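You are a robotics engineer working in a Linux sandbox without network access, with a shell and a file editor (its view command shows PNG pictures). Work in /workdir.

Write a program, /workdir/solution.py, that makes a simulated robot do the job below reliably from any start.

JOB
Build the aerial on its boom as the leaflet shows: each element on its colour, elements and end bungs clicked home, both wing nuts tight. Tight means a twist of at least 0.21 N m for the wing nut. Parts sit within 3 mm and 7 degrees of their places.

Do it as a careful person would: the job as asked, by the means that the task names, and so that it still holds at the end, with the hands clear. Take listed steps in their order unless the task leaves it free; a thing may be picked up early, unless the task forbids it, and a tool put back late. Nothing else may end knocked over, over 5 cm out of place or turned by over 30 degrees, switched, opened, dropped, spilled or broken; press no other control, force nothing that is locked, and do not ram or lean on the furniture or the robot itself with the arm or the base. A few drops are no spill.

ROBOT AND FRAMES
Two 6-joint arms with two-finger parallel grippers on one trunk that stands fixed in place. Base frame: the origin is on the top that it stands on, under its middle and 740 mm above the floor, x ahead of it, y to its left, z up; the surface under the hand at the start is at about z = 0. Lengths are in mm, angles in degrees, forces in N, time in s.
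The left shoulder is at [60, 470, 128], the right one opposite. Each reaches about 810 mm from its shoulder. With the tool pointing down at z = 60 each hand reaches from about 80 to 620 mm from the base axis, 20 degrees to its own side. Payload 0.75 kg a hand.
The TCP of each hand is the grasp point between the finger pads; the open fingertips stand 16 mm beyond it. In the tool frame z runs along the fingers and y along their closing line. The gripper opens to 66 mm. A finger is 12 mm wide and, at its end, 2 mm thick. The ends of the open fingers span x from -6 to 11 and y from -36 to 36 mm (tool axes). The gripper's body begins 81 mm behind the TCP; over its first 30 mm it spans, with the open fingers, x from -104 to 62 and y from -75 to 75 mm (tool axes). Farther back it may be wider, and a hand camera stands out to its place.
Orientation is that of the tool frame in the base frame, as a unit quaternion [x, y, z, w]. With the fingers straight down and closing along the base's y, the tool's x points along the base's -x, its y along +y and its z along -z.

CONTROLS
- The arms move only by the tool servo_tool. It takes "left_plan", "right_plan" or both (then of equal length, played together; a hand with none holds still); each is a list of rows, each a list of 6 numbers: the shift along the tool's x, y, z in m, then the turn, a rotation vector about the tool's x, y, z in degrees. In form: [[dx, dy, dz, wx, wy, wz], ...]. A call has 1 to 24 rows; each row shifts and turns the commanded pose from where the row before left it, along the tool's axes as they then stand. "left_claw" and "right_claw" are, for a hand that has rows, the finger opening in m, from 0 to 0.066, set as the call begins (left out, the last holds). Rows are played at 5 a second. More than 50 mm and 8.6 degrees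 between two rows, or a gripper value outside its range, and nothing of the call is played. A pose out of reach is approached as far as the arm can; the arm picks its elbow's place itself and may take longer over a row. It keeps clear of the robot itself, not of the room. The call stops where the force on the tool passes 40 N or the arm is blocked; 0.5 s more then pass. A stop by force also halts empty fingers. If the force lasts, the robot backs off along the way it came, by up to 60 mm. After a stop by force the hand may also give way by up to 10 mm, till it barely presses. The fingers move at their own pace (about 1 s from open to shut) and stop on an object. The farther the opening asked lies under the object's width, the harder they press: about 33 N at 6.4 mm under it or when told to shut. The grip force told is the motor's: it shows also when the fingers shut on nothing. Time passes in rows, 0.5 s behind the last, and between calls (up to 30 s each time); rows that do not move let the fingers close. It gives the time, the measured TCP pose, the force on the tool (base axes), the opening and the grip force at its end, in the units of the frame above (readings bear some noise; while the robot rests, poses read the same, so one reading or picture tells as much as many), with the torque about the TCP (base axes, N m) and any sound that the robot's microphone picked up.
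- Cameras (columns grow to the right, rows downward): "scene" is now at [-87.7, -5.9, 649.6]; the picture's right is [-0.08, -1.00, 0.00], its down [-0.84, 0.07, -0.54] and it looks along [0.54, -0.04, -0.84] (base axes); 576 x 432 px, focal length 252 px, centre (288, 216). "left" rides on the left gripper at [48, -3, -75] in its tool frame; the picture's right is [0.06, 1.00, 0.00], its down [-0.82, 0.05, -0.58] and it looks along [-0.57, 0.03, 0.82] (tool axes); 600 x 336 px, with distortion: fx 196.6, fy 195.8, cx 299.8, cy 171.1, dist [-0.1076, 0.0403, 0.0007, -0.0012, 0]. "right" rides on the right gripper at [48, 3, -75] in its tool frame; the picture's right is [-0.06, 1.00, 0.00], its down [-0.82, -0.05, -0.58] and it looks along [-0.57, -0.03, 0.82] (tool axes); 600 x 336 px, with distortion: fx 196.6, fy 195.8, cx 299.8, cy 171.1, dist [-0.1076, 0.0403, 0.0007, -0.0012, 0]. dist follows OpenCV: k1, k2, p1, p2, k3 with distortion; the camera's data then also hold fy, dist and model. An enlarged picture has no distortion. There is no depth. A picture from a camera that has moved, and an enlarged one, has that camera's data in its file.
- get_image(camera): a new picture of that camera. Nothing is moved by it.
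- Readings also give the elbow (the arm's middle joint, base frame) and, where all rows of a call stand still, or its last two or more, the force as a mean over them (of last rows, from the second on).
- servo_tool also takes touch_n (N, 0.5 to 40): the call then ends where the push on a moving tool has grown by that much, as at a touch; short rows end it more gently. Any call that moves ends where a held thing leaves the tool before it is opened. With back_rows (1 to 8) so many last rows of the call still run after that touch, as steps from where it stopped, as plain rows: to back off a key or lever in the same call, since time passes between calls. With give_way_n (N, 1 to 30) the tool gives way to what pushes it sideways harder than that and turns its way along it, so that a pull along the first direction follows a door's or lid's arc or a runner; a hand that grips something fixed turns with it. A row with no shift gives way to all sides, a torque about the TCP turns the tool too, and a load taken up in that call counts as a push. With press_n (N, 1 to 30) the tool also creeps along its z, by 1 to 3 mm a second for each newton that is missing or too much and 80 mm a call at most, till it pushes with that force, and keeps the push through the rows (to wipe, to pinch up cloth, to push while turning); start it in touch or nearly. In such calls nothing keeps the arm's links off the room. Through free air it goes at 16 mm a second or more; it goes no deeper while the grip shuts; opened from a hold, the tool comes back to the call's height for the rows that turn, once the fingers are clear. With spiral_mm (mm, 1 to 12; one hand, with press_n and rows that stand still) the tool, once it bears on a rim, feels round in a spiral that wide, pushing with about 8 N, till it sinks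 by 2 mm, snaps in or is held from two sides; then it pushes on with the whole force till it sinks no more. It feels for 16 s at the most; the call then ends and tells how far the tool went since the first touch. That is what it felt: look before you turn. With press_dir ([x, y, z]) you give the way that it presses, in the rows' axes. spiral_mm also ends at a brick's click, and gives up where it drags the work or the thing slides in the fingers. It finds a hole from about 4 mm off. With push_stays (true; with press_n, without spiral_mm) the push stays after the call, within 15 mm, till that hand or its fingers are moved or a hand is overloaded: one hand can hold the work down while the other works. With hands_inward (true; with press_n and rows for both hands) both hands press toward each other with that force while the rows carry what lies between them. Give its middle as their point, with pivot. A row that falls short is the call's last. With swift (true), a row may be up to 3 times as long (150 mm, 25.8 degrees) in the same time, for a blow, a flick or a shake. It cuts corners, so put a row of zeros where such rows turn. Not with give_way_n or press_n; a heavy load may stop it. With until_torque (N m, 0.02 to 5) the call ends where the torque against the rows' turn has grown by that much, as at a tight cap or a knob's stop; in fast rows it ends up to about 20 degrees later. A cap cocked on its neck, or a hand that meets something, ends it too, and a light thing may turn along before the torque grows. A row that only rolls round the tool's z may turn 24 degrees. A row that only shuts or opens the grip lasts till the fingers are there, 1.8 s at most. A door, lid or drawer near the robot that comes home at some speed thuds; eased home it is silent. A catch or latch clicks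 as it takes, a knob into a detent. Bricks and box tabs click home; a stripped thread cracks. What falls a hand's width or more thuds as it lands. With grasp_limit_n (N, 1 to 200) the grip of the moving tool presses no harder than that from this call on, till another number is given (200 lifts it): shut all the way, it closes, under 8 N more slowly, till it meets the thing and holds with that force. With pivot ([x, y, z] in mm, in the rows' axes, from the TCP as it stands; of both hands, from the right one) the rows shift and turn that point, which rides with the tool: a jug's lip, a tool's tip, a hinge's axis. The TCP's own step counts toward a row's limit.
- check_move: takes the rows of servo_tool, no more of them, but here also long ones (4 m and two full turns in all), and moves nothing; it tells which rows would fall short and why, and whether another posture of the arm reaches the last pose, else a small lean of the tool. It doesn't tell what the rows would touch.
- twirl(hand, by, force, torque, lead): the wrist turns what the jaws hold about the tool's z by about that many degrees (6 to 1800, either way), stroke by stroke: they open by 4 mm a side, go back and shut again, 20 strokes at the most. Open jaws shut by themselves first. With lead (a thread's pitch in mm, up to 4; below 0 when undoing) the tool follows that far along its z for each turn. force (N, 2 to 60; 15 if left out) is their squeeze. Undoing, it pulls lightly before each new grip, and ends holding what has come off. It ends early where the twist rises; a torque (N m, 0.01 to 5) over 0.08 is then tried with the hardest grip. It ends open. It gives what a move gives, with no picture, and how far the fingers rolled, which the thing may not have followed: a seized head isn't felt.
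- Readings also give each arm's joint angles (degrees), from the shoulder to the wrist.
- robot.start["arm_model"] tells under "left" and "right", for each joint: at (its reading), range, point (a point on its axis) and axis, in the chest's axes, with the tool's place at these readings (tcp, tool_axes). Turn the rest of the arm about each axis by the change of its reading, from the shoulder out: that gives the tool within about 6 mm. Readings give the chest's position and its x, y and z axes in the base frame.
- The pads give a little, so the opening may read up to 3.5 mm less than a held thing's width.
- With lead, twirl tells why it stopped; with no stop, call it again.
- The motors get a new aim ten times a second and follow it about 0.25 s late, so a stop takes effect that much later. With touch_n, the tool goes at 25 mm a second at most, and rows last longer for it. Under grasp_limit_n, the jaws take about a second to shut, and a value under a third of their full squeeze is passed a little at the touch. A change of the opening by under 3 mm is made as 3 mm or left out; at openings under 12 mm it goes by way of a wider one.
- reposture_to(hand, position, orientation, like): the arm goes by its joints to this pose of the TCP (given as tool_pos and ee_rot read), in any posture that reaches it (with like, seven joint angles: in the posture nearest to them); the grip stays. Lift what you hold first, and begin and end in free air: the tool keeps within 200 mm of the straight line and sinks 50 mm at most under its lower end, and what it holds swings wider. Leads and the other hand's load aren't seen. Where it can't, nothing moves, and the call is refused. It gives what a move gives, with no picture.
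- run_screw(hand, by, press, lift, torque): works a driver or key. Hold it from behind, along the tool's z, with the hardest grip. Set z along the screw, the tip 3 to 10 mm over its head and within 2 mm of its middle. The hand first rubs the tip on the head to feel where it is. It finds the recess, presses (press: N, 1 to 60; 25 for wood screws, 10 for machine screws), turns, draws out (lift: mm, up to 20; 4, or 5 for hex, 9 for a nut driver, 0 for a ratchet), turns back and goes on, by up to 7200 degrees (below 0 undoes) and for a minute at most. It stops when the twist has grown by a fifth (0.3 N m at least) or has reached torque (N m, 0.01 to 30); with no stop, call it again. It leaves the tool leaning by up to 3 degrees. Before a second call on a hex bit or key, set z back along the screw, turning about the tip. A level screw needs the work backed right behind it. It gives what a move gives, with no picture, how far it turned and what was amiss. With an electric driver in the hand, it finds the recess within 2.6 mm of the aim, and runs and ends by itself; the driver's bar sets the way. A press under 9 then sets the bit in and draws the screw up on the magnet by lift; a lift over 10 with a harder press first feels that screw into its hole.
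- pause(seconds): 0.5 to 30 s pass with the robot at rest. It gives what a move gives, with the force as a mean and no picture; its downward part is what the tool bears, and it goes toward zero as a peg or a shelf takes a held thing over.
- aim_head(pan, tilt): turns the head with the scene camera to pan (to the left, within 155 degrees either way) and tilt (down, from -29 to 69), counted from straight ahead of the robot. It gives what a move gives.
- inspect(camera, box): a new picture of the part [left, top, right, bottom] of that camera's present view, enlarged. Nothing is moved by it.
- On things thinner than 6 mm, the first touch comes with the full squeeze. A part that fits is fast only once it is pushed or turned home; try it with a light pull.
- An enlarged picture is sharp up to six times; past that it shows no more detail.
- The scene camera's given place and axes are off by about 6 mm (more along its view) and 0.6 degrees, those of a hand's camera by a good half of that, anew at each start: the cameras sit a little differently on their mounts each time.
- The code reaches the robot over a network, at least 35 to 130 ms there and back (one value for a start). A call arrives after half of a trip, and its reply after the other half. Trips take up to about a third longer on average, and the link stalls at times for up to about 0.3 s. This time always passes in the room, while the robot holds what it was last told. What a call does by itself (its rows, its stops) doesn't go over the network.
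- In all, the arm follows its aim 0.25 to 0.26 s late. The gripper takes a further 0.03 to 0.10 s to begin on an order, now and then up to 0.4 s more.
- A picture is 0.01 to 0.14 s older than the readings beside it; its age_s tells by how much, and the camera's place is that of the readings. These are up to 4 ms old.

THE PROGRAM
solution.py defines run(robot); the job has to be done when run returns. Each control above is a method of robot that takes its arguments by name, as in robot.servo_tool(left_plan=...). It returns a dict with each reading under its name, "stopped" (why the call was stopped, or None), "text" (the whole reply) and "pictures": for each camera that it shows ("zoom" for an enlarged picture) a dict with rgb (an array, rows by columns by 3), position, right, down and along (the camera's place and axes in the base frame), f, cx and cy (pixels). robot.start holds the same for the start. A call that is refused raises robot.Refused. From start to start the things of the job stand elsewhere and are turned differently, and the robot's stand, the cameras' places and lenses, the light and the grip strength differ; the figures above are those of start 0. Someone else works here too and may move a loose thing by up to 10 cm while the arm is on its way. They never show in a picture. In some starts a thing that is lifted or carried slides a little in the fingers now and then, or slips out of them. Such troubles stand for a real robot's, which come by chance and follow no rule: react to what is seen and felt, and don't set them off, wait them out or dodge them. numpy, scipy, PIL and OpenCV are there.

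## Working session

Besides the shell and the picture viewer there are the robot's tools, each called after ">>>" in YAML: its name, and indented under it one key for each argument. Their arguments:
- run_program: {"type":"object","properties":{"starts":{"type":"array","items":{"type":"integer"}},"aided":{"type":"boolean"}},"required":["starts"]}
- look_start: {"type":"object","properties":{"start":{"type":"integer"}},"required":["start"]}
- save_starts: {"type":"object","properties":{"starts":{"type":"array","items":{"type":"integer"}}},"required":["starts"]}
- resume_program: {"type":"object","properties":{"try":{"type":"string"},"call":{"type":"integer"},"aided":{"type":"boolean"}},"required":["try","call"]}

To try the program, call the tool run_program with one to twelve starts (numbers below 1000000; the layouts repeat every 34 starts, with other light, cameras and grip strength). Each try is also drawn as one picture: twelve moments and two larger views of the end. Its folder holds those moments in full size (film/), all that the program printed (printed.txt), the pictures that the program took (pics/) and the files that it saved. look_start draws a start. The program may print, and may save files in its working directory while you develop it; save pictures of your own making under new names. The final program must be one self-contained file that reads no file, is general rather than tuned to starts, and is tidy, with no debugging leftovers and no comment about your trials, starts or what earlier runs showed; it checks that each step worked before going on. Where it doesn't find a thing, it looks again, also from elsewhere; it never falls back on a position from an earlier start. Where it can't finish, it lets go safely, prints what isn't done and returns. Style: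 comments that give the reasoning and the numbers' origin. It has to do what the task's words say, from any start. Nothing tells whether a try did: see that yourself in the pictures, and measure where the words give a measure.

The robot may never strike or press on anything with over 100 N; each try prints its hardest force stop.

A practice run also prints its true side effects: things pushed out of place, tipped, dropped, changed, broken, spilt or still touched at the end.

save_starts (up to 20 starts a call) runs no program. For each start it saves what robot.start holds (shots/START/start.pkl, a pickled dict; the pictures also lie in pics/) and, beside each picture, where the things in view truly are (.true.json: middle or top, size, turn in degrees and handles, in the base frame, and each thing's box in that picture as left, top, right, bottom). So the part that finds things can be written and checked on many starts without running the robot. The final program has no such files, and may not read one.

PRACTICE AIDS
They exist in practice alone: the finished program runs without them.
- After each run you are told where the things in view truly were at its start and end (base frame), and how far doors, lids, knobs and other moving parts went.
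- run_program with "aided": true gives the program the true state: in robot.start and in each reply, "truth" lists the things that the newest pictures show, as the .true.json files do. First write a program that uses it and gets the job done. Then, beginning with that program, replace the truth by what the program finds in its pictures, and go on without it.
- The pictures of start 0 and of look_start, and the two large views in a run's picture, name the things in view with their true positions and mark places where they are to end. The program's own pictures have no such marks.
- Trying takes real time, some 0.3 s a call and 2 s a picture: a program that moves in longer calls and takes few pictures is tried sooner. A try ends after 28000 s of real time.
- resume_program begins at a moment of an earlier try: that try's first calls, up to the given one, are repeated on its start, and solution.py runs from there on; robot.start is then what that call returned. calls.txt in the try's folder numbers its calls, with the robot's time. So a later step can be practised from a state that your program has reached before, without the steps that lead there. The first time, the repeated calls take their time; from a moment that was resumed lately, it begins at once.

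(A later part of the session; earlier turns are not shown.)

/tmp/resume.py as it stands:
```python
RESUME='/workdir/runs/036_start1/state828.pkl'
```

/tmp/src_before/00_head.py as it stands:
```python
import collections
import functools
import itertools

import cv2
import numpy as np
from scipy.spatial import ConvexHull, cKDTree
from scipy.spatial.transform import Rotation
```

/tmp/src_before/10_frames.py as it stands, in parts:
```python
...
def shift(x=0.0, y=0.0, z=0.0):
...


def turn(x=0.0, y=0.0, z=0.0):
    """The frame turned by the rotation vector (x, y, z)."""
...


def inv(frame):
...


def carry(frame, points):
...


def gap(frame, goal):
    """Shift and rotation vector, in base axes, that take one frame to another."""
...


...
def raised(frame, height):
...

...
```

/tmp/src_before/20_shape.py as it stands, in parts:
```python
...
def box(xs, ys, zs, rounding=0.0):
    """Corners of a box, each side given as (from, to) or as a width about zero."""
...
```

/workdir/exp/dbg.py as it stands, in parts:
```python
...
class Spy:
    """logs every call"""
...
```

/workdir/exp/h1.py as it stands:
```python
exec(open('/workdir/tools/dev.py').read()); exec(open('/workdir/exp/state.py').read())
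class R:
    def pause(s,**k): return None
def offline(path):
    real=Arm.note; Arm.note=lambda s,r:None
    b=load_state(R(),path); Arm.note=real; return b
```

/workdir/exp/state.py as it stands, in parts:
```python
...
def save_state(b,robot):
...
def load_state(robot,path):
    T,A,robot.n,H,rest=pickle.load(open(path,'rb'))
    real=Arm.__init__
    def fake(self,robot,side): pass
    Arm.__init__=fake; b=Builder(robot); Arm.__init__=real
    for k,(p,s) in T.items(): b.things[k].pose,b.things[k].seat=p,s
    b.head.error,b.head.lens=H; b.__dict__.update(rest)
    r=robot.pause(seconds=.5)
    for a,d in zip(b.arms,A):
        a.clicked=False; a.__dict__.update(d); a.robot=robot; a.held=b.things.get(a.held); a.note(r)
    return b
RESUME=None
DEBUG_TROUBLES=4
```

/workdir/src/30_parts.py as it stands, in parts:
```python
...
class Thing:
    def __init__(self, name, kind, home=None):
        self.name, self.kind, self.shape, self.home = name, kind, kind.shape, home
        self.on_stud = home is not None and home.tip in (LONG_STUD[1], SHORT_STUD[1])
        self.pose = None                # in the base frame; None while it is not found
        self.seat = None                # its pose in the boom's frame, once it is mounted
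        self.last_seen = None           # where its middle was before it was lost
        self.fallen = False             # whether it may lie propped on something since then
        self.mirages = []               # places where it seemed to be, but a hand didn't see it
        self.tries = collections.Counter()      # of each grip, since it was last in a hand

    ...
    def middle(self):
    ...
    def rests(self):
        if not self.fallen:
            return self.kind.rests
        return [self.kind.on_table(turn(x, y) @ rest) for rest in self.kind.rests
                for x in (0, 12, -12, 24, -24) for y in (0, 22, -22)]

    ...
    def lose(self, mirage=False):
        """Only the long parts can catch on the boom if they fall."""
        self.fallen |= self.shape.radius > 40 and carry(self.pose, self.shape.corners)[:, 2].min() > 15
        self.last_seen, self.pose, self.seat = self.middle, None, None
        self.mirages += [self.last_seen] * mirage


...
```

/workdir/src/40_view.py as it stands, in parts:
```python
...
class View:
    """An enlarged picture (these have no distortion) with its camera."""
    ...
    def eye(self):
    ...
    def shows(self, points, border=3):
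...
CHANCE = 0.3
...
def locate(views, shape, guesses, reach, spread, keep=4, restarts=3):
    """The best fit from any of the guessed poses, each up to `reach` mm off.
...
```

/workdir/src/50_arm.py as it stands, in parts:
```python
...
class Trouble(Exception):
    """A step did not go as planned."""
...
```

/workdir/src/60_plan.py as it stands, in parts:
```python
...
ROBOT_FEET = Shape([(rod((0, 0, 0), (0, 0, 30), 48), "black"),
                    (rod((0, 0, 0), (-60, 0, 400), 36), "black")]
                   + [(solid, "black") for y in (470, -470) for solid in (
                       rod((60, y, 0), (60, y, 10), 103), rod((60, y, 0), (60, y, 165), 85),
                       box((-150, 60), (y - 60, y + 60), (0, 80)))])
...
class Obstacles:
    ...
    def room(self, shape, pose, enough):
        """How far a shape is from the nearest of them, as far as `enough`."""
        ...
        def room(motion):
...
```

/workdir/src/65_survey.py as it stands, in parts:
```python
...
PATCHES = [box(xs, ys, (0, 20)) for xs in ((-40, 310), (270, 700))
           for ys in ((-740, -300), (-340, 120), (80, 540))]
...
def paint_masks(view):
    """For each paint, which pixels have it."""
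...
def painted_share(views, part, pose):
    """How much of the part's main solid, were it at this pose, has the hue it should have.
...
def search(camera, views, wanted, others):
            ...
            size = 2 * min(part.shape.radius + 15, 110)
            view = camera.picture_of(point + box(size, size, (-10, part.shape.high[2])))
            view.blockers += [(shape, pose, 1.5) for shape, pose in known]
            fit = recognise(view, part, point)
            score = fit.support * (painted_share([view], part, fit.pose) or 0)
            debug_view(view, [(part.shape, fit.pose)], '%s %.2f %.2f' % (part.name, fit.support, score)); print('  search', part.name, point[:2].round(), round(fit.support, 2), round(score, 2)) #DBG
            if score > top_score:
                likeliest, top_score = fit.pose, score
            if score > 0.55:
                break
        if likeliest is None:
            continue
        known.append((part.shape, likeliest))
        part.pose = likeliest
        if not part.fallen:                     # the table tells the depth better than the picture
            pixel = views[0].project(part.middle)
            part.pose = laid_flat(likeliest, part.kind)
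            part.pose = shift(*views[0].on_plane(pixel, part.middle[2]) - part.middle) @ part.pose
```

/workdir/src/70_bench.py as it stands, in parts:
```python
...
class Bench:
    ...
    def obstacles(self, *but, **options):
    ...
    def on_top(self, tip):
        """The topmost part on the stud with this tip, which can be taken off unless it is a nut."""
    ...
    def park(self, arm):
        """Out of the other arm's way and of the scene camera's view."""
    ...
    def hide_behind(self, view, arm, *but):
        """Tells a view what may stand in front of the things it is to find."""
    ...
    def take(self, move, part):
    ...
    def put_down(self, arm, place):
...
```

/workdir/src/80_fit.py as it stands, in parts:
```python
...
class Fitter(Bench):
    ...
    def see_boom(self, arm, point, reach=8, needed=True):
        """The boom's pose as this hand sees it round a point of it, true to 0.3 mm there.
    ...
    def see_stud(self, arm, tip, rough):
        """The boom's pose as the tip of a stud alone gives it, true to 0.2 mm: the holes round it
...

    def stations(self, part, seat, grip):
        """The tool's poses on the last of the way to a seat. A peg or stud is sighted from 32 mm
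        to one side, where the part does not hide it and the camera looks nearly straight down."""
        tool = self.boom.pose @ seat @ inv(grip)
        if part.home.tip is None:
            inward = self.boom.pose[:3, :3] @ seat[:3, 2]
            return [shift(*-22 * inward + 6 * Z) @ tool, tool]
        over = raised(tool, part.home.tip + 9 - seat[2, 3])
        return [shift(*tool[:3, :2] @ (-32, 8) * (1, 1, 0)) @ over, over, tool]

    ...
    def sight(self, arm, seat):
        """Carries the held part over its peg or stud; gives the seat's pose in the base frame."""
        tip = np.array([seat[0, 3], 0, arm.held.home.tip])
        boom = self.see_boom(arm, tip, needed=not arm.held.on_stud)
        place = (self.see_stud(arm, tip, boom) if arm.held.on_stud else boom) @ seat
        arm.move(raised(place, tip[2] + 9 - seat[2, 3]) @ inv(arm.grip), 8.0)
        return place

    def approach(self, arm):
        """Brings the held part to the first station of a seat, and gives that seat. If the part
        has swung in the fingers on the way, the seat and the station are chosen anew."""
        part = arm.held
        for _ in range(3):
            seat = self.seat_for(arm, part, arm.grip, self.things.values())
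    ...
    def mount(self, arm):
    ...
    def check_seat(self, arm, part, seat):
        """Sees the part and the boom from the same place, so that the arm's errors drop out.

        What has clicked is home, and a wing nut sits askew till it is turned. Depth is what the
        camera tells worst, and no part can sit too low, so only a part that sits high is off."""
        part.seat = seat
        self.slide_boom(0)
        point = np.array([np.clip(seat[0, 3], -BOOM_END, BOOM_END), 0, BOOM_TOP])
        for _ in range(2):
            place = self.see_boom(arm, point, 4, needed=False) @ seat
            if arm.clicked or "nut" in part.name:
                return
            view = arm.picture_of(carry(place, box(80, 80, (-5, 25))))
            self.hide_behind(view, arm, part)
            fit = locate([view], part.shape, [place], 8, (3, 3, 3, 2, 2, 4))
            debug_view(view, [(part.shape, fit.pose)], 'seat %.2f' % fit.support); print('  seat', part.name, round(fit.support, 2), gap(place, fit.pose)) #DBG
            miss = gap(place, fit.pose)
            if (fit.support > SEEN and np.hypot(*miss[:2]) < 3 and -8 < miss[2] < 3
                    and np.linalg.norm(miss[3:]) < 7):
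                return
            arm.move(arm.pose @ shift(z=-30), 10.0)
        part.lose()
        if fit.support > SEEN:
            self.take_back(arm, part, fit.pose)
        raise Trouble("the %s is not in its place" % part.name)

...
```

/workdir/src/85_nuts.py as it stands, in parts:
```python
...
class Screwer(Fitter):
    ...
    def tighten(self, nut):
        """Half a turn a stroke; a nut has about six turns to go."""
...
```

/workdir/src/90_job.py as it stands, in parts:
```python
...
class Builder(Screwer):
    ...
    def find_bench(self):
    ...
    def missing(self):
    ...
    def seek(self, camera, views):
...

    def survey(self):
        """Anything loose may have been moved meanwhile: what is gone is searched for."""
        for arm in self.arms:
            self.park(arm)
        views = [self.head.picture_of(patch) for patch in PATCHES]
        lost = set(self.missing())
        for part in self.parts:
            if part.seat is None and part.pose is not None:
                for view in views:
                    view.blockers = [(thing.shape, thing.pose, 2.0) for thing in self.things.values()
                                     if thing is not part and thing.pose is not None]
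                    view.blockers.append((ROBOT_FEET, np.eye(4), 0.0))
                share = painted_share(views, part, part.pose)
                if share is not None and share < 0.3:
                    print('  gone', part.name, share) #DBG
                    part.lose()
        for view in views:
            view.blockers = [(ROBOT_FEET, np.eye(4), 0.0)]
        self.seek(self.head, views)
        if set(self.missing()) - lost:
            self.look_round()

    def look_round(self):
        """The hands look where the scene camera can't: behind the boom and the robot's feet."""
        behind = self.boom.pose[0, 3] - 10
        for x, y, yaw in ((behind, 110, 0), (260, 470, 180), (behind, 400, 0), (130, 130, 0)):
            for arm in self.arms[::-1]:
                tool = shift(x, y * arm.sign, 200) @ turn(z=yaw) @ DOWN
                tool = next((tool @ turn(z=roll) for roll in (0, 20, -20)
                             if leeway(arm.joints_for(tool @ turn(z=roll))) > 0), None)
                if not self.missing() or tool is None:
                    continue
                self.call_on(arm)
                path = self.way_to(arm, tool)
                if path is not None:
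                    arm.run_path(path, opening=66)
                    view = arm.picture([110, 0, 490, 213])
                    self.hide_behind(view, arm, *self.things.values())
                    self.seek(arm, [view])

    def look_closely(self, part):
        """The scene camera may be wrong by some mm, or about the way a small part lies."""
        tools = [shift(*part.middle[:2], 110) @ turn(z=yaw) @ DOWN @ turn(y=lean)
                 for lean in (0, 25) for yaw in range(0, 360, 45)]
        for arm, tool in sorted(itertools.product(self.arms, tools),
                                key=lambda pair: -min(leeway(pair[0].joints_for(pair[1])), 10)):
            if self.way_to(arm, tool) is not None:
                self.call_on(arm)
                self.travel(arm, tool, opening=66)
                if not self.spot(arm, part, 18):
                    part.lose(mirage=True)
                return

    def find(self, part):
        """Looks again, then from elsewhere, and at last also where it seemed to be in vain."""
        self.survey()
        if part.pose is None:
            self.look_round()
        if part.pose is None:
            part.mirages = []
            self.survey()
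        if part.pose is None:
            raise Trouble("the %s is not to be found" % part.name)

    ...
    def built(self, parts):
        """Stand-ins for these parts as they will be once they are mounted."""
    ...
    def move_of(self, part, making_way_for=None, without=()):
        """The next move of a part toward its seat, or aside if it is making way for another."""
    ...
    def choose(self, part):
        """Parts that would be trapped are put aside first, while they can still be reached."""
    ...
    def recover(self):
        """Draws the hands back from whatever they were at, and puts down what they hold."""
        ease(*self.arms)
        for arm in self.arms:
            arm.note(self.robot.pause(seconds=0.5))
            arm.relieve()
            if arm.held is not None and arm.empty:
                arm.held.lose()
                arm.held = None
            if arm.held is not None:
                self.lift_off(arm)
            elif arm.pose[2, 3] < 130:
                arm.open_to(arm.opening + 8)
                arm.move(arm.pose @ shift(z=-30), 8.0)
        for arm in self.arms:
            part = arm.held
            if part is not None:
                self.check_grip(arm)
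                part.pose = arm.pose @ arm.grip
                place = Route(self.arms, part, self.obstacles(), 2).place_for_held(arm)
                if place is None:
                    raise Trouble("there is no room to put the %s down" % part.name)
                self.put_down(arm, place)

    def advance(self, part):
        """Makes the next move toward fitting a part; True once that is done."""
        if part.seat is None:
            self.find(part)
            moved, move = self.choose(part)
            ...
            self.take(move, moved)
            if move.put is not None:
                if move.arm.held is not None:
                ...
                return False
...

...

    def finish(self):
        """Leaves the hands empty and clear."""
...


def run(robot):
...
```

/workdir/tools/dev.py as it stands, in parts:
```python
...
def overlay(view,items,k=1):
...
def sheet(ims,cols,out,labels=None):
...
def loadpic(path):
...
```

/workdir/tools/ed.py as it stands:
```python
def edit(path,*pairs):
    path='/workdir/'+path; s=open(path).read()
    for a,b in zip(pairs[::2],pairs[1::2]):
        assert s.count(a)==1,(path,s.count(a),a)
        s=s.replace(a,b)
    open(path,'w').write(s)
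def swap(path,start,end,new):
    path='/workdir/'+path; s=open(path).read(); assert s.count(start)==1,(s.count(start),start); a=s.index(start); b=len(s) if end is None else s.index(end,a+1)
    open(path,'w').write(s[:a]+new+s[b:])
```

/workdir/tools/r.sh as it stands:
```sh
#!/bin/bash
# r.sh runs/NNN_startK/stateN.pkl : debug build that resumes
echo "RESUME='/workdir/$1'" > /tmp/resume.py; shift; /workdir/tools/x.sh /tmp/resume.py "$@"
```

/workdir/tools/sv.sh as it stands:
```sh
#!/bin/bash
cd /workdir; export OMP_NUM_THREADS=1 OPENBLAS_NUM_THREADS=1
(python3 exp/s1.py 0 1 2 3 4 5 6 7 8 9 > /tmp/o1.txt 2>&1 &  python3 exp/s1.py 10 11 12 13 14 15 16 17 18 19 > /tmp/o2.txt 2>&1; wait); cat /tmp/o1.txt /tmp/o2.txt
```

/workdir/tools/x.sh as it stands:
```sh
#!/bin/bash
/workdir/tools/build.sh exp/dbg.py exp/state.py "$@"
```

```bash
cd /workdir && mv exp/s1.py exp/st1.py; cat exp/off.py; cat /tmp/o1.txt | head -5 | cut -c1-400; ls runs/022_start0 | head -20; ls runs/022_start0/pics | head -20; tail -30 runs/022_start0/solution.py
```

```text
"""offline helpers: a bench without robot"""
exec(open('/workdir/tools/dev.py').read())
def debug_view(*a): pass
def fake_arm(side,errors=None):
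    a=Arm.__new__(Arm); a.side=side; a.sign=1 if side=='left' else -1; a.shoulder=shift(60,470*a.sign,128.1); a.errors=np.zeros(18) if errors is None else errors
    a.held=a.grip=None; a.opening=66; a.width=0; a.joints=a.joints_for(shift(250,470*a.sign,300)@DOWN); return a
def load_offline(path,cls):
    T,A,n=pickle.load(open(path,'rb'))[:3]; things=all_things()
    for k,(p,s) in T.items(): things[k].pose,things[k].seat=p,s
    b=cls.__new__(cls); b.things,b.boom,b.cradle=things,things['boom'],things['cradle']; b.arms=[]; b.parts=list(things.values())[:13]
    for d in A:
        a=Arm.__new__(Arm); a.__dict__.update(d); a.held=things.get(a.held); b.arms.append(a)
    return b
0 29 moves 26s 1bu:r10>(302,-140) 1bu:r0* 2bu:l12>(170,40) 2bu:l10>(180,33) 2bu:l0* red:r10>(500,-500) red:r0* yel:r0* gre:r12>(506,-189) gre:r10>(440,-410) gre:r0* blu:r12>(212,-200) blu:r10>(200,-200) blu:r0* whi:r22>(260,-428) whi:r11>(260,-440) whi:r0* ref:l5>(243,92) dip:l0>(260,-20) dip:r0* blo:r0* cov:r0* ref:l0* 1nu:r12>(170,-70) 1nu:r29>(170,-80) 1nu:r0* 2nu:r17>(495,-282) 2nu:r29>(170,-8
1 26 moves 19s 1bu:l10>(127,100) 1bu:r5* 2bu:l10>(270,123) 2bu:l5* gre:r12~>(272,-140) blo:r10>(260,160) cov:l0>(170,100) red:r0* yel:r10~>(500,-260) yel:r0* gre:r10>(260,-140) gre:r0* blu:r11>(110,-230) blu:r0* whi:l12>(159,-14) whi:r10>(170,-20) whi:r0* dip:l0* blo:l0* cov:l0* ref:l0* 1nu:r12>(470,-310) 1nu:r29>(230,-80) 1nu:l0* 2nu:r29>(200,-80) 2nu:l0*
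2 25 moves 21s 1bu:r10>(133,50) 1bu:r0* 2bu:r10>(150,-43) 2bu:l0* blo:l10>(440,100) 1nu:r35>(140,-40) 2nu:r17>(110,90) red:r10>(470,-500) red:r0* yel:r10>(230,-200) yel:r0* gre:r10>(440,-320) gre:r0* blu:r0* whi:r17>(230,-368) whi:r11>(230,-380) whi:r0* dip:l0* blo:l0* cov:r0* ref:l0* 1nu:r29>(140,-50) 1nu:r0* 2nu:l29>(110,100) 2nu:l0*
3 25 moves 23s 1bu:r11>(260,-127) 1bu:r5* 2bu:l10>(260,142) 2bu:l0* blo:r0>(230,-80) 1nu:r43f>(174,32) red:r10>(320,-470) red:r0* yel:r10>(260,-290) yel:r0* gre:r24f~>(506,-279) gre:r11>(500,-290) gre:r0* blu:r10>(500,-350) blu:r0* whi:r0* dip:l0* blo:l0* cov:r0>(230,-80) cov:l0* ref:l5* 1nu:l11>(140,40) 1nu:l0* 2nu:r11>(140,-80) 2nu:l0*
4 27 moves 25s 1bu:l10>(300,33) 1bu:r5* 2bu:l10>(260,142) 2bu:l0* gre:r24f~>(194,-30) red:r10>(500,-380) red:r0* yel:r12>(459,-194) yel:r10>(500,-170) yel:r0* gre:l10>(200,-20) gre:r0* blu:r10>(320,-470) blu:r0* whi:r11>(170,-290) whi:r0* dip:l0* blo:r0>(200,-50) blo:l0* cov:r10~>(230,-80) cov:l0* ref:l5* 1nu:r11>(200,-80) 1nu:l0* 2nu:r12>(500,-250) 2nu:r29>(230,-80) 2nu:l0*
calls.txt
film
film.png
pics
printed.txt
solution.py
000_left.json
000_left.png
000_right.json
000_right.png
000_scene.json
000_scene.png
008_scene.json
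008_scene.png
009_zoom.json
009_zoom.png
010_zoom.json
010_zoom.png
011_zoom.json
011_zoom.png
012_zoom.json
012_zoom.png
013_zoom.json
013_zoom.png
014_zoom.json
014_zoom.png
        self.check_grip(arm)
        for back in (20, 13):
            tool = self.see_boom(arm, end, 8 if back > 15 else 0) @ seat @ inv(arm.grip)
            arm.move(shift(*-back * inward) @ tool, 4.0)
            arm.settle(shift(*-back * inward) @ tool, 0.5, 0.6)
        arm.move(shift(*-5 * inward) @ tool, 1.5)
        print('  in', gap(tool, arm.pose)) #DBG
        helper.note(arm.reply)
        brace = helper.pose
        for force in PUSHES:
            reply = strain({arm: arm.aim_for(tool, force * inward),
                            helper: helper.aim_for(brace, -force * inward - 2 * Z)})
            print('  push', force, gap(tool, arm.pose), gap(brace, helper.pose), reply[arm.side + '_wrist_force'], reply[helper.side + '_wrist_force'], reply.get('heard')) #DBG
            if snapped(reply) or reply["stopped"]:
                break
        ease(arm, helper)
        self.slide_boom(gap(brace, helper.pose)[:3] @ self.boom.pose[:3, 0])
        helper.open_to(15 + PLAY)
        helper.move(helper.pose @ shift(z=-LOOK_BACK), 10.0)
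        arm.note(helper.reply)
        return snapped(reply)
def run(robot):
    arms=[Arm(robot,s) for s in('left','right')]
    for a in arms:
        a.note(robot.pause(seconds=.5)); a.run_path(a.sweep(a.joints,a.joints_for(shift(250,470*a.sign,300)@DOWN)))
    robot.aim_head(pan=-8,tilt=58)
    robot.get_image(camera='scene')
    for top in (90,200):
        for left in (40,150,260,370): robot.inspect(camera='scene',box=[left,top,left+192,top+144])
    robot.inspect(camera='scene',box=[150,30,400,218])
```

```bash
cd /workdir && cat > /tmp/e3.py <<'E'
import sys; sys.path.insert(0,'/workdir/tools')
from ed import *
edit('src/30_parts.py',
'''        self.last_seen = None           # where its middle was before it was lost
''','''        self.done = False               # mounted, and tight if it is a nut
        self.last_seen = None           # where its middle was before it was lost
''',
'''        self.last_seen, self.pose, self.seat = self.middle, None, None
''','''        self.last_seen, self.pose, self.seat, self.done = self.middle, None, None, False
''')
edit('src/80_fit.py',
'''    def stations(self, part, seat, grip):''',
'''    def see_seated(self, arm, part, place):
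        view = arm.picture_of(carry(place, box(80, 80, (-5, 25))))
        self.hide_behind(view, arm, part)
        fit = locate([view], part.shape, [place], 8, (3, 3, 3, 2, 2, 4))
        debug_view(view, [(part.shape, fit.pose)], 'seat %.2f' % fit.support); print('  seat', part.name, round(fit.support, 2), gap(place, fit.pose)) #DBG
        return fit

    def stations(self, part, seat, grip):''',
'''        tip = np.array([seat[0, 3], 0, arm.held.home.tip])
        boom = self.see_boom(arm, tip, needed=not arm.held.on_stud)
        place = (self.see_stud(arm, tip, boom) if arm.held.on_stud else boom) @ seat
        arm.move(raised(place, tip[2] + 9 - seat[2, 3]) @ inv(arm.grip), 8.0)
        return place
''',
'''        tip = np.array([seat[0, 3], 0, arm.held.home.tip])
        boom = self.see_boom(arm, tip, needed=not arm.held.on_stud)
        if arm.held.on_stud:
            boom = self.see_stud(arm, tip, boom)
        for under in self.on_top(tip[2]):
            # The bare boom bears out up to 0.4 of such a part's edges, the part itself over 0.55.
            if self.see_seated(arm, under, boom @ under.seat).support < 0.46:
                raise Trouble("the %s is no longer on its stud" % under.name)
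        arm.move(raised(boom @ seat, tip[2] + 9 - seat[2, 3]) @ inv(arm.grip), 8.0)
        return boom @ seat
''',
'''            view = arm.picture_of(carry(place, box(80, 80, (-5, 25))))
            self.hide_behind(view, arm, part)
            fit = locate([view], part.shape, [place], 8, (3, 3, 3, 2, 2, 4))
            debug_view(view, [(part.shape, fit.pose)], 'seat %.2f' % fit.support); print('  seat', part.name, round(fit.support, 2), gap(place, fit.pose)) #DBG
            miss''','''            fit = self.see_seated(arm, part, place)
            miss''')
swap('src/90_job.py','    def survey(self):','    def look_round(self):','''    def is_gone(self, part, views):
        """A part on the table is known by its colour, one on a stud by its edges."""
        blockers = [(thing.shape, thing.pose, 2.0) for thing in self.things.values()
                    if thing is not part and thing.pose is not None] + [(ROBOT_FEET, np.eye(4), 0.0)]
        if part in self.on_top(part.home.tip):
            corners = box(*zip(part.shape.low - 15, part.shape.high + 15))
            view = self.head.picture_of(carry(part.pose, corners))
            view.blockers = blockers
            fit = locate([view], part.shape, [part.pose], 8, (3, 3, 3, 1, 1, 2))
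            debug_view(view, [(part.shape, fit.pose)], 'on stud %.2f' % fit.support); print('  on stud', part.name, round(fit.support, 2), gap(part.pose, fit.pose)) #DBG
            return fit.support < CHANCE
        if part.seat is not None:
            return False
        views = [copy.copy(view) for view in views]
        for view in views:
            view.blockers = blockers
        share = painted_share(views, part, part.pose)
        return share is not None and share < 0.3

    def survey(self):
        """Anything loose may have been moved meanwhile: what is gone is searched for."""
        for arm in self.arms:
            self.park(arm)
        views = [self.head.picture_of(patch) for patch in PATCHES]
        for view in views:
            view.masks = paint_masks(view)
        lost = set(self.missing())
        for part in self.parts:
            if part.pose is not None and self.is_gone(part, views):
                print('  gone', part.name) #DBG
                part.lose()
        self.seek(self.head, views)
        if set(self.missing()) - lost:
            self.look_round()

''')
edit('src/00_head.py','import collections\n','import collections\nimport copy\n')
edit('src/90_job.py',
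'''        tools = [shift(*part.middle[:2], 110) @ turn(z=yaw)''',
'''        height = max(110, carry(part.pose, part.shape.corners)[:, 2].max() + 45)
        tools = [shift(*part.middle[:2], height) @ turn(z=yaw)''',
'''            self.survey()
        if part.pose is None:
            raise''','''            self.survey()
        if part.pose is not None and part.fallen:
            self.look_closely(part)
        if part.pose is None:
            raise''',
'''                arm.held.lose()
''','''                arm.held.pose = arm.pose @ arm.grip
                arm.held.lose()
''')
swap('src/90_job.py','    def advance(self, part):','    def finish(self):','''    def undone(self):
        return [part for part in self.parts if not part.done]

    def advance(self, part):
        """Makes the next move toward fitting a part, unless an earlier one has come off."""
        if part.seat is None:
            self.find(part)
            if part is not self.undone()[0]:
                return
            moved, move = self.choose(part)
            print('MOVE', self.robot.n, moved.name, move.arm.side, [h is move.hold for h in moved.kind.holds].index(True), move.hold.use, moved.middle.round(), 'mount' if move.put is None else move.put[:2, 3].round()) #DBG
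            self.take(move, moved)
            if move.put is not None:
                if move.arm.held is not None:
                    self.put_down(move.arm, move.put)
                return
            self.mount(move.arm)
        if "nut" in part.name:
            self.tighten(part)
        part.done = True

    def build(self):
        """Each part may take 30 moves, and 9 of them may go wrong. A ValueError is a pose that
        has no solution."""
        moves, troubles, upset = collections.Counter(), collections.Counter(), False
        while self.undone():
            part = self.undone()[0]
            moves[part] += 1
            if moves[part] > 30 or troubles[part] > 9:
                raise Trouble("the %s can't be fitted" % part.name)
            if troubles[part] > DEBUG_TROUBLES: raise Trouble('debug limit') #DBG
            try:
                if upset:
                    self.recover()
                upset = False
                save_state(self, self.robot) #DBG
                self.advance(part)
            except (Trouble, self.robot.Refused, ValueError) as trouble:
                print("Trying again:", trouble)
                if not isinstance(trouble, Trouble): __import__('traceback').print_exc(file=__import__('sys').stdout) #DBG
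                troubles[part] += 1
                upset = True

''')
swap('src/90_job.py','def run(robot):',None,'''def run(robot):
    robot = Spy(robot) #DBG
    builder = load_state(robot, RESUME) if RESUME else Builder(robot) #DBG
    #REAL builder = Builder(robot)
    try:
        if not RESUME: builder.find_bench() #DBG
        #REAL builder.find_bench()
        builder.build()
    except (Trouble, robot.Refused, ValueError) as trouble:
        print("Stopped:", trouble)
    builder.finish()
    save_state(builder, robot) #DBG
    left = [part.name for part in builder.undone()]
    print("Not done: " + ", ".join(left) if left else "The aerial is built.")
''')
edit('exp/state.py',
'''    for k,(p,s) in T.items(): b.things[k].pose,b.things[k].seat=p,s
''','''    for k,(p,s) in T.items(): b.things[k].pose,b.things[k].seat,b.things[k].done=p,s,s is not None and 'nut' not in k
    for k in DONE: b.things[k].done=True
''','RESUME=None\n','RESUME=None\nDONE=()\n')
E
python3 /tmp/e3.py && tools/x.sh && cat > exp/f1.py <<'E'
exec(open('/workdir/exp/h1.py').read())
ims=[]
def debug_view(view,items,label): ims.append(overlay(view,items))
b=offline('/workdir/runs/040_start19/state1344.pkl')
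class Cam:
    def __init__(s,views): s.views=views
    def picture_of(s,pts):
        v=max(s.views,key=lambda v:v.shows(pts).sum()); v=copy.copy(v); v.blockers=[(ROBOT_FEET,np.eye(4),0.)]
        k=2; v.rgb=cv2.resize(v.rgb,None,fx=k,fy=k,interpolation=cv2.INTER_CUBIC); v.size=v.size*k; v.focal=v.focal*k; v.centre=(v.centre+.5)*k-.5; v.slopes={}; v.masks=None
        return v
views=[]
for n in range(1388,1394):
    v=View(loadpic('/workdir/runs/040_start19/pics/%d_zoom.png'%n)); v.frame=v.frame@b.head.error; v.blockers=[(ROBOT_FEET,np.eye(4),0.)]; v.masks=paint_masks(v); views.append(v)
b.head=Cam(views); r=b.things['reflector']
print(b.is_gone(r,views)); r.lose(); print(r.fallen)
t=time.time(); b.seek(b.head,views); print(time.time()-t)
print(inv(b.boom.pose)@r.pose); print(b.obstacles(r).room(r.shape,r.pose,30), carry(r.pose,r.shape.corners)[:,2].min())
m=b.move_of(r); print(m and (m.arm.side,m.hold.use,m.put))
sheet([i[:600,:700] for i in ims],2,'/tmp/f1.png')
E
python3 exp/f1.py
```

```text
2472 solution.py
Still running in the background as job /tmp/bash_jobs.1000/4408b0723acd (pid 9549).
```

```bash
cat /tmp/bash_jobs.1000/4408b0723acd/stdout /tmp/bash_jobs.1000/4408b0723acd/stderr; ps aux | grep f1.py | head -2; nproc; which py-spy
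```

```text
2472 solution.py
  on stud reflector 0.21 [-5.02 -4.6  -2.33  0.47 -0.    0.33]
True
True
  search reflector [451.  73.] 0.49 0.47
  search reflector [452.  47.] 0.3 0.3
  search reflector [451.  19.] 0.47 0.0
  search reflector [487.  82.] 0.55 0.52
640.8214128017426
[[   0.01   -0.      1.   -180.77]
 [  -0.26    0.97    0.     61.06]
 [  -0.97   -0.26    0.01   74.92]
 [   0.      0.      0.      1.  ]]
-0.9568541065871194 -0.29104569550935366
('right', 'free', array([[  0.87,  -0.5 ,   0.  , 246.14],
       [  0.5 ,   0.87,   0.  , 122.  ],
       [  0.  ,   0.  ,   1.  ,   0.  ],
       [  0.  ,   0.  ,   0.  ,   1.  ]]))
agent     9582  0.0  0.0   4320  2660 ?        S    02:18   0:00 grep f1.py
2which: no py-spy in (/usr/local/sbin:/usr/local/bin:/usr/sbin:/usr/bin:/sbin:/bin)
```

```bash
cd /workdir && cat > /tmp/e4.py <<'E'
import sys; sys.path.insert(0,'/workdir/tools')
from ed import *
edit('src/30_parts.py','''                for x in (0, 12, -12, 24, -24) for y in (0, 22, -22)]''','''                for x, y in ((0, 0), (17, 0), (-17, 0), (10, 22), (-10, 22), (10, -22), (-10, -22))]''')
edit('src/65_survey.py','            if score > 0.55:\n','            if score > (0.45 if part.fallen else 0.55):\n')
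E
python3 /tmp/e4.py && timeout 550 python3 exp/f1.py
```

```text
  on stud reflector 0.21 [-5.02 -4.6  -2.33  0.47 -0.    0.33]
True
True
  search reflector [451.  73.] 0.52 0.4
  search reflector [452.  47.] 0.3 0.3
  search reflector [451.  19.] 0.47 0.0
  search reflector [487.  82.] 0.53 0.51
311.15076971054077
[[   0.01   -0.      1.   -180.91]
 [  -0.26    0.97    0.     60.57]
 [  -0.97   -0.26    0.01   75.23]
 [   0.      0.      0.      1.  ]]
-0.7100157393055753 0.06597493024004564
('right', 'free', array([[  0.87,  -0.5 ,   0.  , 246.14],
       [  0.5 ,   0.87,   0.  , 122.  ],
       [  0.  ,   0.  ,   1.  ,   0.  ],
       [  0.  ,   0.  ,   0.  ,   1.  ]]))
```

View /tmp/f1.png

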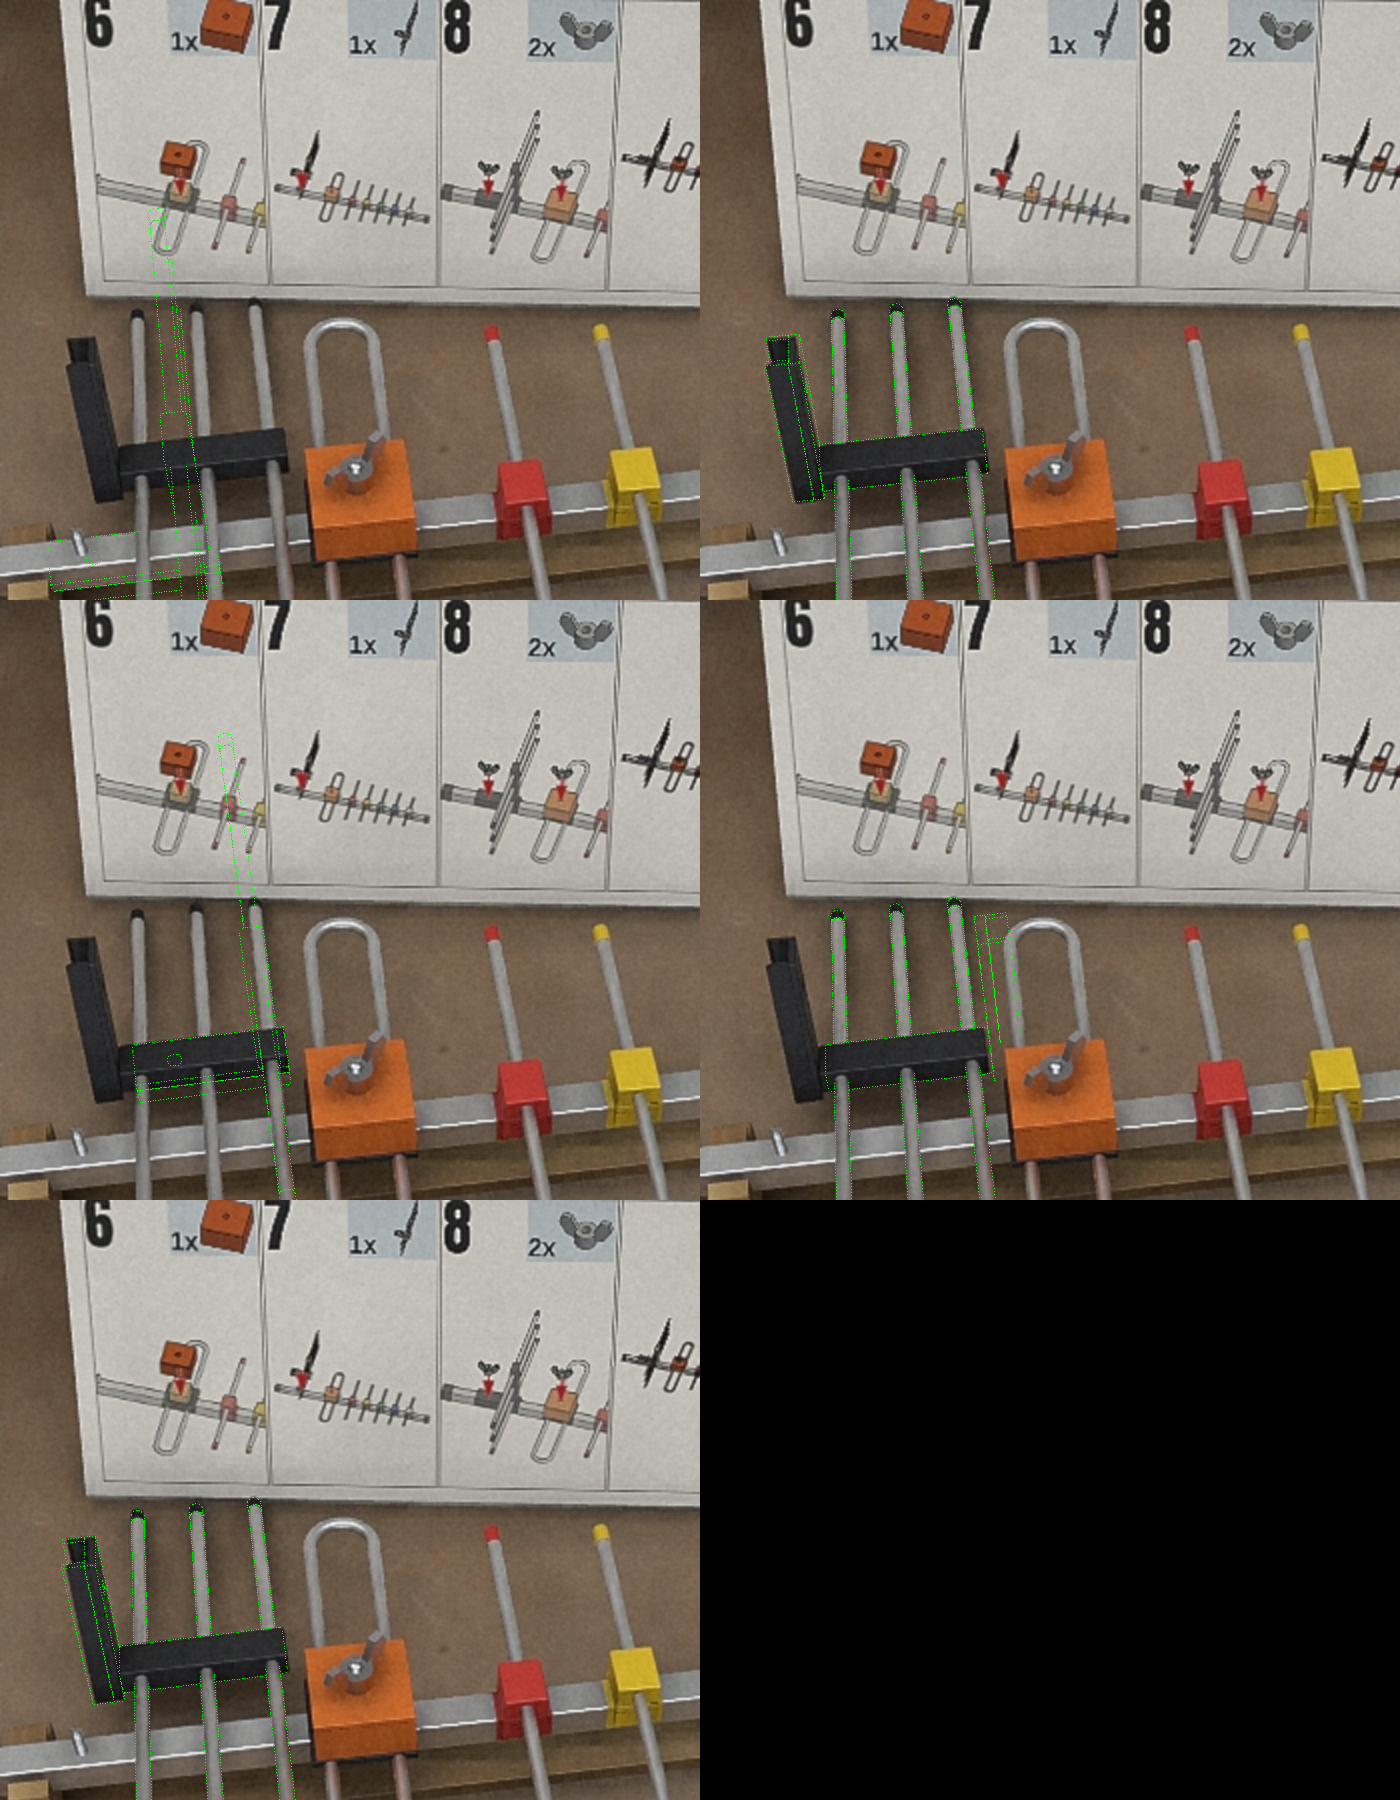

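```bash
cd /workdir
echo "DONE=('first nut',)" > /tmp/done.py; tools/r.sh runs/040_start19/state1344.pkl /tmp/done.py
```

```text
2474 solution.py
```

>>> resume_program:
  try: "040_start19"
  call: 1344
  aided: true

```text
start 19: the program ran to its end; ended at 3226 s after 289 calls; force stops 0; side effects: none; picture: runs/042_start19/film.png
truly, at the start (base frame, mm): loop dipole middle [464.0, 400.0, 9.0], turned 64.0 degrees; brass matching block middle [253.0, -204.0, 9.0], turned 33.0 degrees; orange rain cover middle [307.0, 139.0, 11.0], turned -49.0 degrees; three-rod reflector middle [291.0, 240.0, 42.0], turned 87.0 degrees; red element middle [376.0, -643.0, 9.0], turned 6.0 degrees; yellow element middle [382.0, -389.0, 9.0], turned 64.0 degrees; green element middle [332.0, -478.0, 9.0], turned -98.0 degrees; blue element middle [531.0, -588.0, 9.0], turned -165.0 degrees; white element middle [205.0, -473.0, 9.0], turned 15.0 degrees; wing nut middle [437.0, -275.0, 7.0], turned -111.0 degrees; wing nut middle [120.0, -277.0, 7.0], turned -94.0 degrees; black end bung middle [315.0, 29.0, 12.0], turned -74.0 degrees; black end bung middle [259.0, -69.0, 12.0], turned -64.0 degrees; aerial boom middle [378.0, -110.0, 56.0], turned -90.0 degrees; leaflet middle [623.0, -141.0, 133.0], turned -100.0 degrees
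truly, at the end (base frame, mm): loop dipole middle [378.0, -31.0, 45.0], turned -91.0 degrees; brass matching block middle [378.0, -31.0, 57.0], turned -91.0 degrees; orange rain cover middle [377.0, -32.0, 60.0], turned 90.0 degrees; three-rod reflector middle [378.0, 66.0, 81.0], turned -89.0 degrees; red element middle [378.0, -99.0, 48.0], turned -90.0 degrees; yellow element middle [378.0, -146.0, 48.0], turned 90.0 degrees; green element middle [378.0, -193.0, 48.0], turned -90.0 degrees; blue element middle [378.0, -240.0, 48.0], turned 90.0 degrees; white element middle [378.0, -287.0, 48.0], turned 90.0 degrees; wing nut middle [378.0, -31.0, 80.0], turned 130.0 degrees; wing nut middle [138.0, -111.0, 9.0], turned -180.0 degrees; black end bung middle [378.0, -341.0, 37.0], turned 0.0 degrees; black end bung middle [378.0, 145.0, 37.0], turned -180.0 degrees; tool block middle [368.0, 770.0, 35.0], turned 0.0 degrees
v33]  search first nut [  38. -720.] 0.28 0.0
MOVE 1502 reflector left 0 mount [258. 130.  42.] mount
[v34]  spot reflector 0.75 [-1.64 -2.8   0.12 -0.89  0.65 -0.04]
[v35]  spot reflector 0.72 [-0.08  0.41  0.01  0.05 -0.05 -0.04]
  closed 9.0 10 [-0.61  0.44 -0.78  0.07  0.16 -0.14]
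[v36]  grip reflector 0.68 [-0.66  0.31 -0.71 -0.15  0.03 -0.1 ] 9.0
[v37]  grip reflector 0.66 [-0.24  0.04  0.66 -0.03  0.24  0.04] 9.0
  aerial 0.58 [-2.42 -0.54 -0.75] [-0.05  0.43 -0.19]
[v38]  boom 0.54 [-2.03 -0.53 -0.91] [-0.1   0.45 -0.29]
[v39]  stud 0.73 [ 0.2  -1.04  0.  ]
  peck [0. 0.] [ 0.4  -1.07 13.02 -0.46 -0.29 -0.08] past entry 2.0 [ 1.9 -2.9 -1.1]
   push [-0.5  -0.68 12.53 -0.46 -0.29 -0.09] [-0.05  0.5  -1.12]
  peck [0.  1.2] [-0.65 -1.32  4.5  -0.01  0.06 -0.23] past entry 10.5 [-0.3 -0.3 -1.3]
[v40]  grip reflector 0.67 [ 0.02 -0.22  0.15  0.19  0.36 -0.13] 9.0
  down [-0.56 -1.12  3.54 -0.35 -0.29 -0.03] [ 0.9 -2.3  2.4]
  push [-0.87 -2.52  1.81 -0.8  -0.3  -0.27] [ 3.83 -9.2  12.51]
  aerial 0.36 [ 2.26 -1.79 -0.07] [-0.26  0.21  0.72]
[v41]  boom 0.02 [ 2.44 -1.91 -0.08] [-0.25  0.21  0.72]
[v42]  seat reflector 0.51 [ 0.53  4.6   1.83  0.8   0.2  -0.2 ]
  aerial 0.34 [-4.41 -1.61  0.98] [0.51 0.   0.22]
[v43]  boom 0.24 [-4.27 -1.11  0.94] [0.56 0.01 0.21]
[v44]  seat reflector 0.47 [-0.99  5.03 -1.33  0.86  0.2   0.32]
Trying again: something is in the way of the left hand
STATE 1554 wall 2546 cpu 452 sim 2918
[v45]  on stud cover 0.86 [-1.17 -2.99 -0.05 -0.04 -0.31 -0.59]
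[v46]  search reflector [324.  45.] 0.45 0.03
[v47]  search reflector [472.  47.] 0.42 0.2
[v48]  search first nut [330.  45.] 0.45 0.25
[v49]  search first nut [355.  45.] 0.46 0.29
[v50]  search first nut [469.  48.] 0.49 0.49
[v51]  search first nut [100. 389.] 0.42 0.0
[v52]  search first nut [136. 425.] 0.34 0.0
[v53]  search first nut [140. 439.] 0.3 0.0
[v54]  search first nut [ 33. 382.] 0.34 0.0
[v55]  search first nut [  93. -388.] 0.39 0.0
[v56]  search first nut [ 105. -396.] 0.34 0.0
[v57]  search first nut [ 134. -425.] 0.2 0.0
[v58]  search first nut [ 141. -439.] 0.26 0.0
[v59]  search reflector [429. 140.] 0.3 0.05
[v60]  search reflector [407.   8.] 0.44 0.0
[v61]  on stud cover 0.87 [-1.17 -3.   -0.03 -0.05 -0.34 -0.56]
[v62]  search reflector [324.  45.] 0.44 0.03
[v63]  search reflector [304.  45.] 0.27 0.04
Trying again: the reflector is not to be found
Stopped: debug limit
STATE 1633 wall 3047 cpu 801 sim 3226
Not done: reflector, first nut, second nut
```

```bash
cd /workdir && head -75 runs/042_start19/printed.txt | cut -c1-170; cd runs/042_start19; python3 ../../tools/sheet.py /tmp/b.png 3 0.85 v001.jpg v038.jpg v039.jpg v041.jpg v042.jpg v044.jpg v046.jpg v050.jpg v019.jpg
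```

```text
STATE 1345 wall 1739 cpu 4 sim 2351
[v1]  on stud reflector 0.21 [ -7.67 -10.03  -3.33   1.45  -0.14   1.32]
  gone reflector
[v2]  search reflector [451.  73.] 0.66 0.57
STATE 1355 wall 1809 cpu 68 sim 2359
[v3]  spot reflector 0.58 [-4.09 -1.21  7.45  1.08  0.95  0.4 ]
MOVE 1365 first nut right 10 move [381. -30.  81.] [ 230. -140.]
[v4]  spot first nut 0.66 [ 1.2  -0.49 -1.68  0.15 -0.28 -0.83]
[v5]  spot first nut 0.72 [-0.19 -0.22  0.03  0.33 -0.61 -0.13]
  closed 14.3 8.2 [ 3.51 -1.53  0.65  0.09 -0.51 -0.24]
Trying again: the fingers missed the first nut
STATE 1386 wall 1943 cpu 126 sim 2476
[v6]  spot reflector 0.57 [ 0.14  0.76 -1.19 -0.13 -0.37 -0.47]
MOVE 1398 first nut right 51 drag [382. -31.  79.] [513.  17.]
[v7]  spot first nut 0.63 [-1.53 -0.43  0.98  0.35 -0.36  0.15]
[v8]  spot first nut 0.65 [-0.04  0.31 -0.22  0.11 -0.01  0.31]
  closed 32.0 33 [-0.21  0.22  0.91  0.07 -0.    0.24]
Trying again: stopped in row 7 (right hand): the held thing left the tool; the commanded pose is now the measured one
[v9]  grip first nut 0.27 [ 2.56 -0.81 -7.49  1.53 29.61 -1.94] 28.5
[v10]  grip first nut 0.26 [-28.95  -0.04  -8.37  -1.01 -69.76   1.03] 28.5
[v11]  spot first nut 0.0 [  1.44  23.82  20.81 -35.16  89.1   59.71]
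STATE 1419 wall 2057 cpu 189 sim 2565
[v12]  spot reflector 0.57 [ 0.83  1.22 -0.15 -0.2   0.08 -0.64]
MOVE 1431 first nut left 28 move [260. 100.   9.] [110. 100.]
[v13]  spot first nut 0.0 [  4.08 -35.17  14.87  76.53 -56.54  56.55]
Trying again: the first nut is not where it was
STATE 1439 wall 2152 cpu 250 sim 2636
[v14]  on stud cover 0.73 [ 2.17 -0.33  1.19 -0.01  0.02 -0.55]
[v15]  search first nut [310. -28.] 0.34 0.23
[v16]  search first nut [100. 389.] 0.49 0.0
[v17]  search first nut [140. 431.] 0.13 0.0
[v18]  search first nut [  93. -388.] 0.39 0.0
[v19]  search first nut [ 105. -396.] 0.38 0.0
[v20]  search first nut [ 141. -436.] 0.21 0.0
[v21]  spot reflector 0.58 [-0.01  0.07 -0.04 -0.01 -0.01  0.  ]
MOVE 1458 reflector right 10 free [437.  40.  61.] [246. 122.]
[v22]  spot reflector 0.58 [ 0.82  2.79 -1.83 -4.46  0.77  1.66]
[v23]  spot reflector 0.59 [-0.7   0.35 -1.2  -0.4  -0.1   0.05]
  closed 21.4 22 [ 0.63  0.14  0.97 -0.07 -0.32  0.15]
[v24]  grip reflector 0.58 [-1.92 -0.31 -2.44  0.23  5.54  0.22] 21.4
[v25]  grip reflector 0.63 [-0.26  0.04  0.36 -0.17 -0.4  -0.02] 21.4
[v26]  spot reflector 0.61 [-1.78 -0.01 -0.39  0.56 -0.61 -0.1 ]
STATE 1486 wall 2424 cpu 433 sim 2806
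[v27]  on stud cover 0.89 [-1.03 -0.45 -0.26 -0.08 -0.33 -0.54]
[v28]  search first nut [100. 389.] 0.43 0.0
[v29]  search first nut [140. 431.] 0.32 0.0
[v30]  search first nut [  94. -388.] 0.12 0.0
[v31]  search first nut [ 106. -396.] 0.46 0.0
[v32]  search first nut [ 141. -437.] 0.24 0.0
numpy/_core/fromnumeric.py:3860: RuntimeWarning: Mean of empty slice.
  return _methods._mean(a, axis=axis, dtype=dtype,
numpy/_core/_methods.py:136: RuntimeWarning: invalid value encountered in d
  ret = um.true_divide(
[v33]  search first nut [  38. -720.] 0.28 0.0
MOVE 1502 reflector left 0 mount [258. 130.  42.] mount
[v34]  spot reflector 0.75 [-1.64 -2.8   0.12 -0.89  0.65 -0.04]
[v35]  spot reflector 0.72 [-0.08  0.41  0.01  0.05 -0.05 -0.04]
  closed 9.0 10 [-0.61  0.44 -0.78  0.07  0.16 -0.14]
[v36]  grip reflector 0.68 [-0.66  0.31 -0.71 -0.15  0.03 -0.1 ] 9.0
[v37]  grip reflector 0.66 [-0.24  0.04  0.66 -0.03  0.24  0.04] 9.0
  aerial 0.58 [-2.42 -0.54 -0.75] [-0.05  0.43 -0.19]
[v38]  boom 0.54 [-2.03 -0.53 -0.91] [-0.1   0.45 -0.29]
[v39]  stud 0.73 [ 0.2  -1.04  0.  ]
  peck [0. 0.] [ 0.4  -1.07 13.02 -0.46 -0.29 -0.08] past entry 2.0 [ 1.9 -2.9 -1.1]
   push [-0.5  -0.68 12.53 -0.46 -0.29 -0.09] [-0.05  0.5  -1.12]
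  peck [0.  1.2] [-0.65 -1.32  4.5  -0.01  0.06 -0.23] past entry 10.5 [-0.3 -0.3 -1.3]
[v40]  grip reflector 0.67 [ 0.02 -0.22  0.15  0.19  0.36 -0.13] 9.0
  down [-0.56 -1.12  3.54 -0.35 -0.29 -0.03] [ 0.9 -2.3  2.4]
  push [-0.87 -2.52  1.81 -0.8  -0.3  -0.27] [ 3.83 -9.2  12.51]
  aerial 0.36 [ 2.26 -1.79 -0.07] [-0.26  0.21  0.72]
[v41]  boom 0.02 [ 2.44 -1.91 -0.08] [-0.25  0.21  0.72]
[v42]  seat reflector 0.51 [ 0.53  4.6   1.83  0.8   0.2  -0.2 ]
  aerial 0.34 [-4.41 -1.61  0.98] [0.51 0.   0.22]
[v43]  boom 0.24 [-4.27 -1.11  0.94] [0.56 0.01 0.21]
[v44]  seat reflector 0.47 [-0.99  5.03 -1.33  0.86  0.2   0.32]
```

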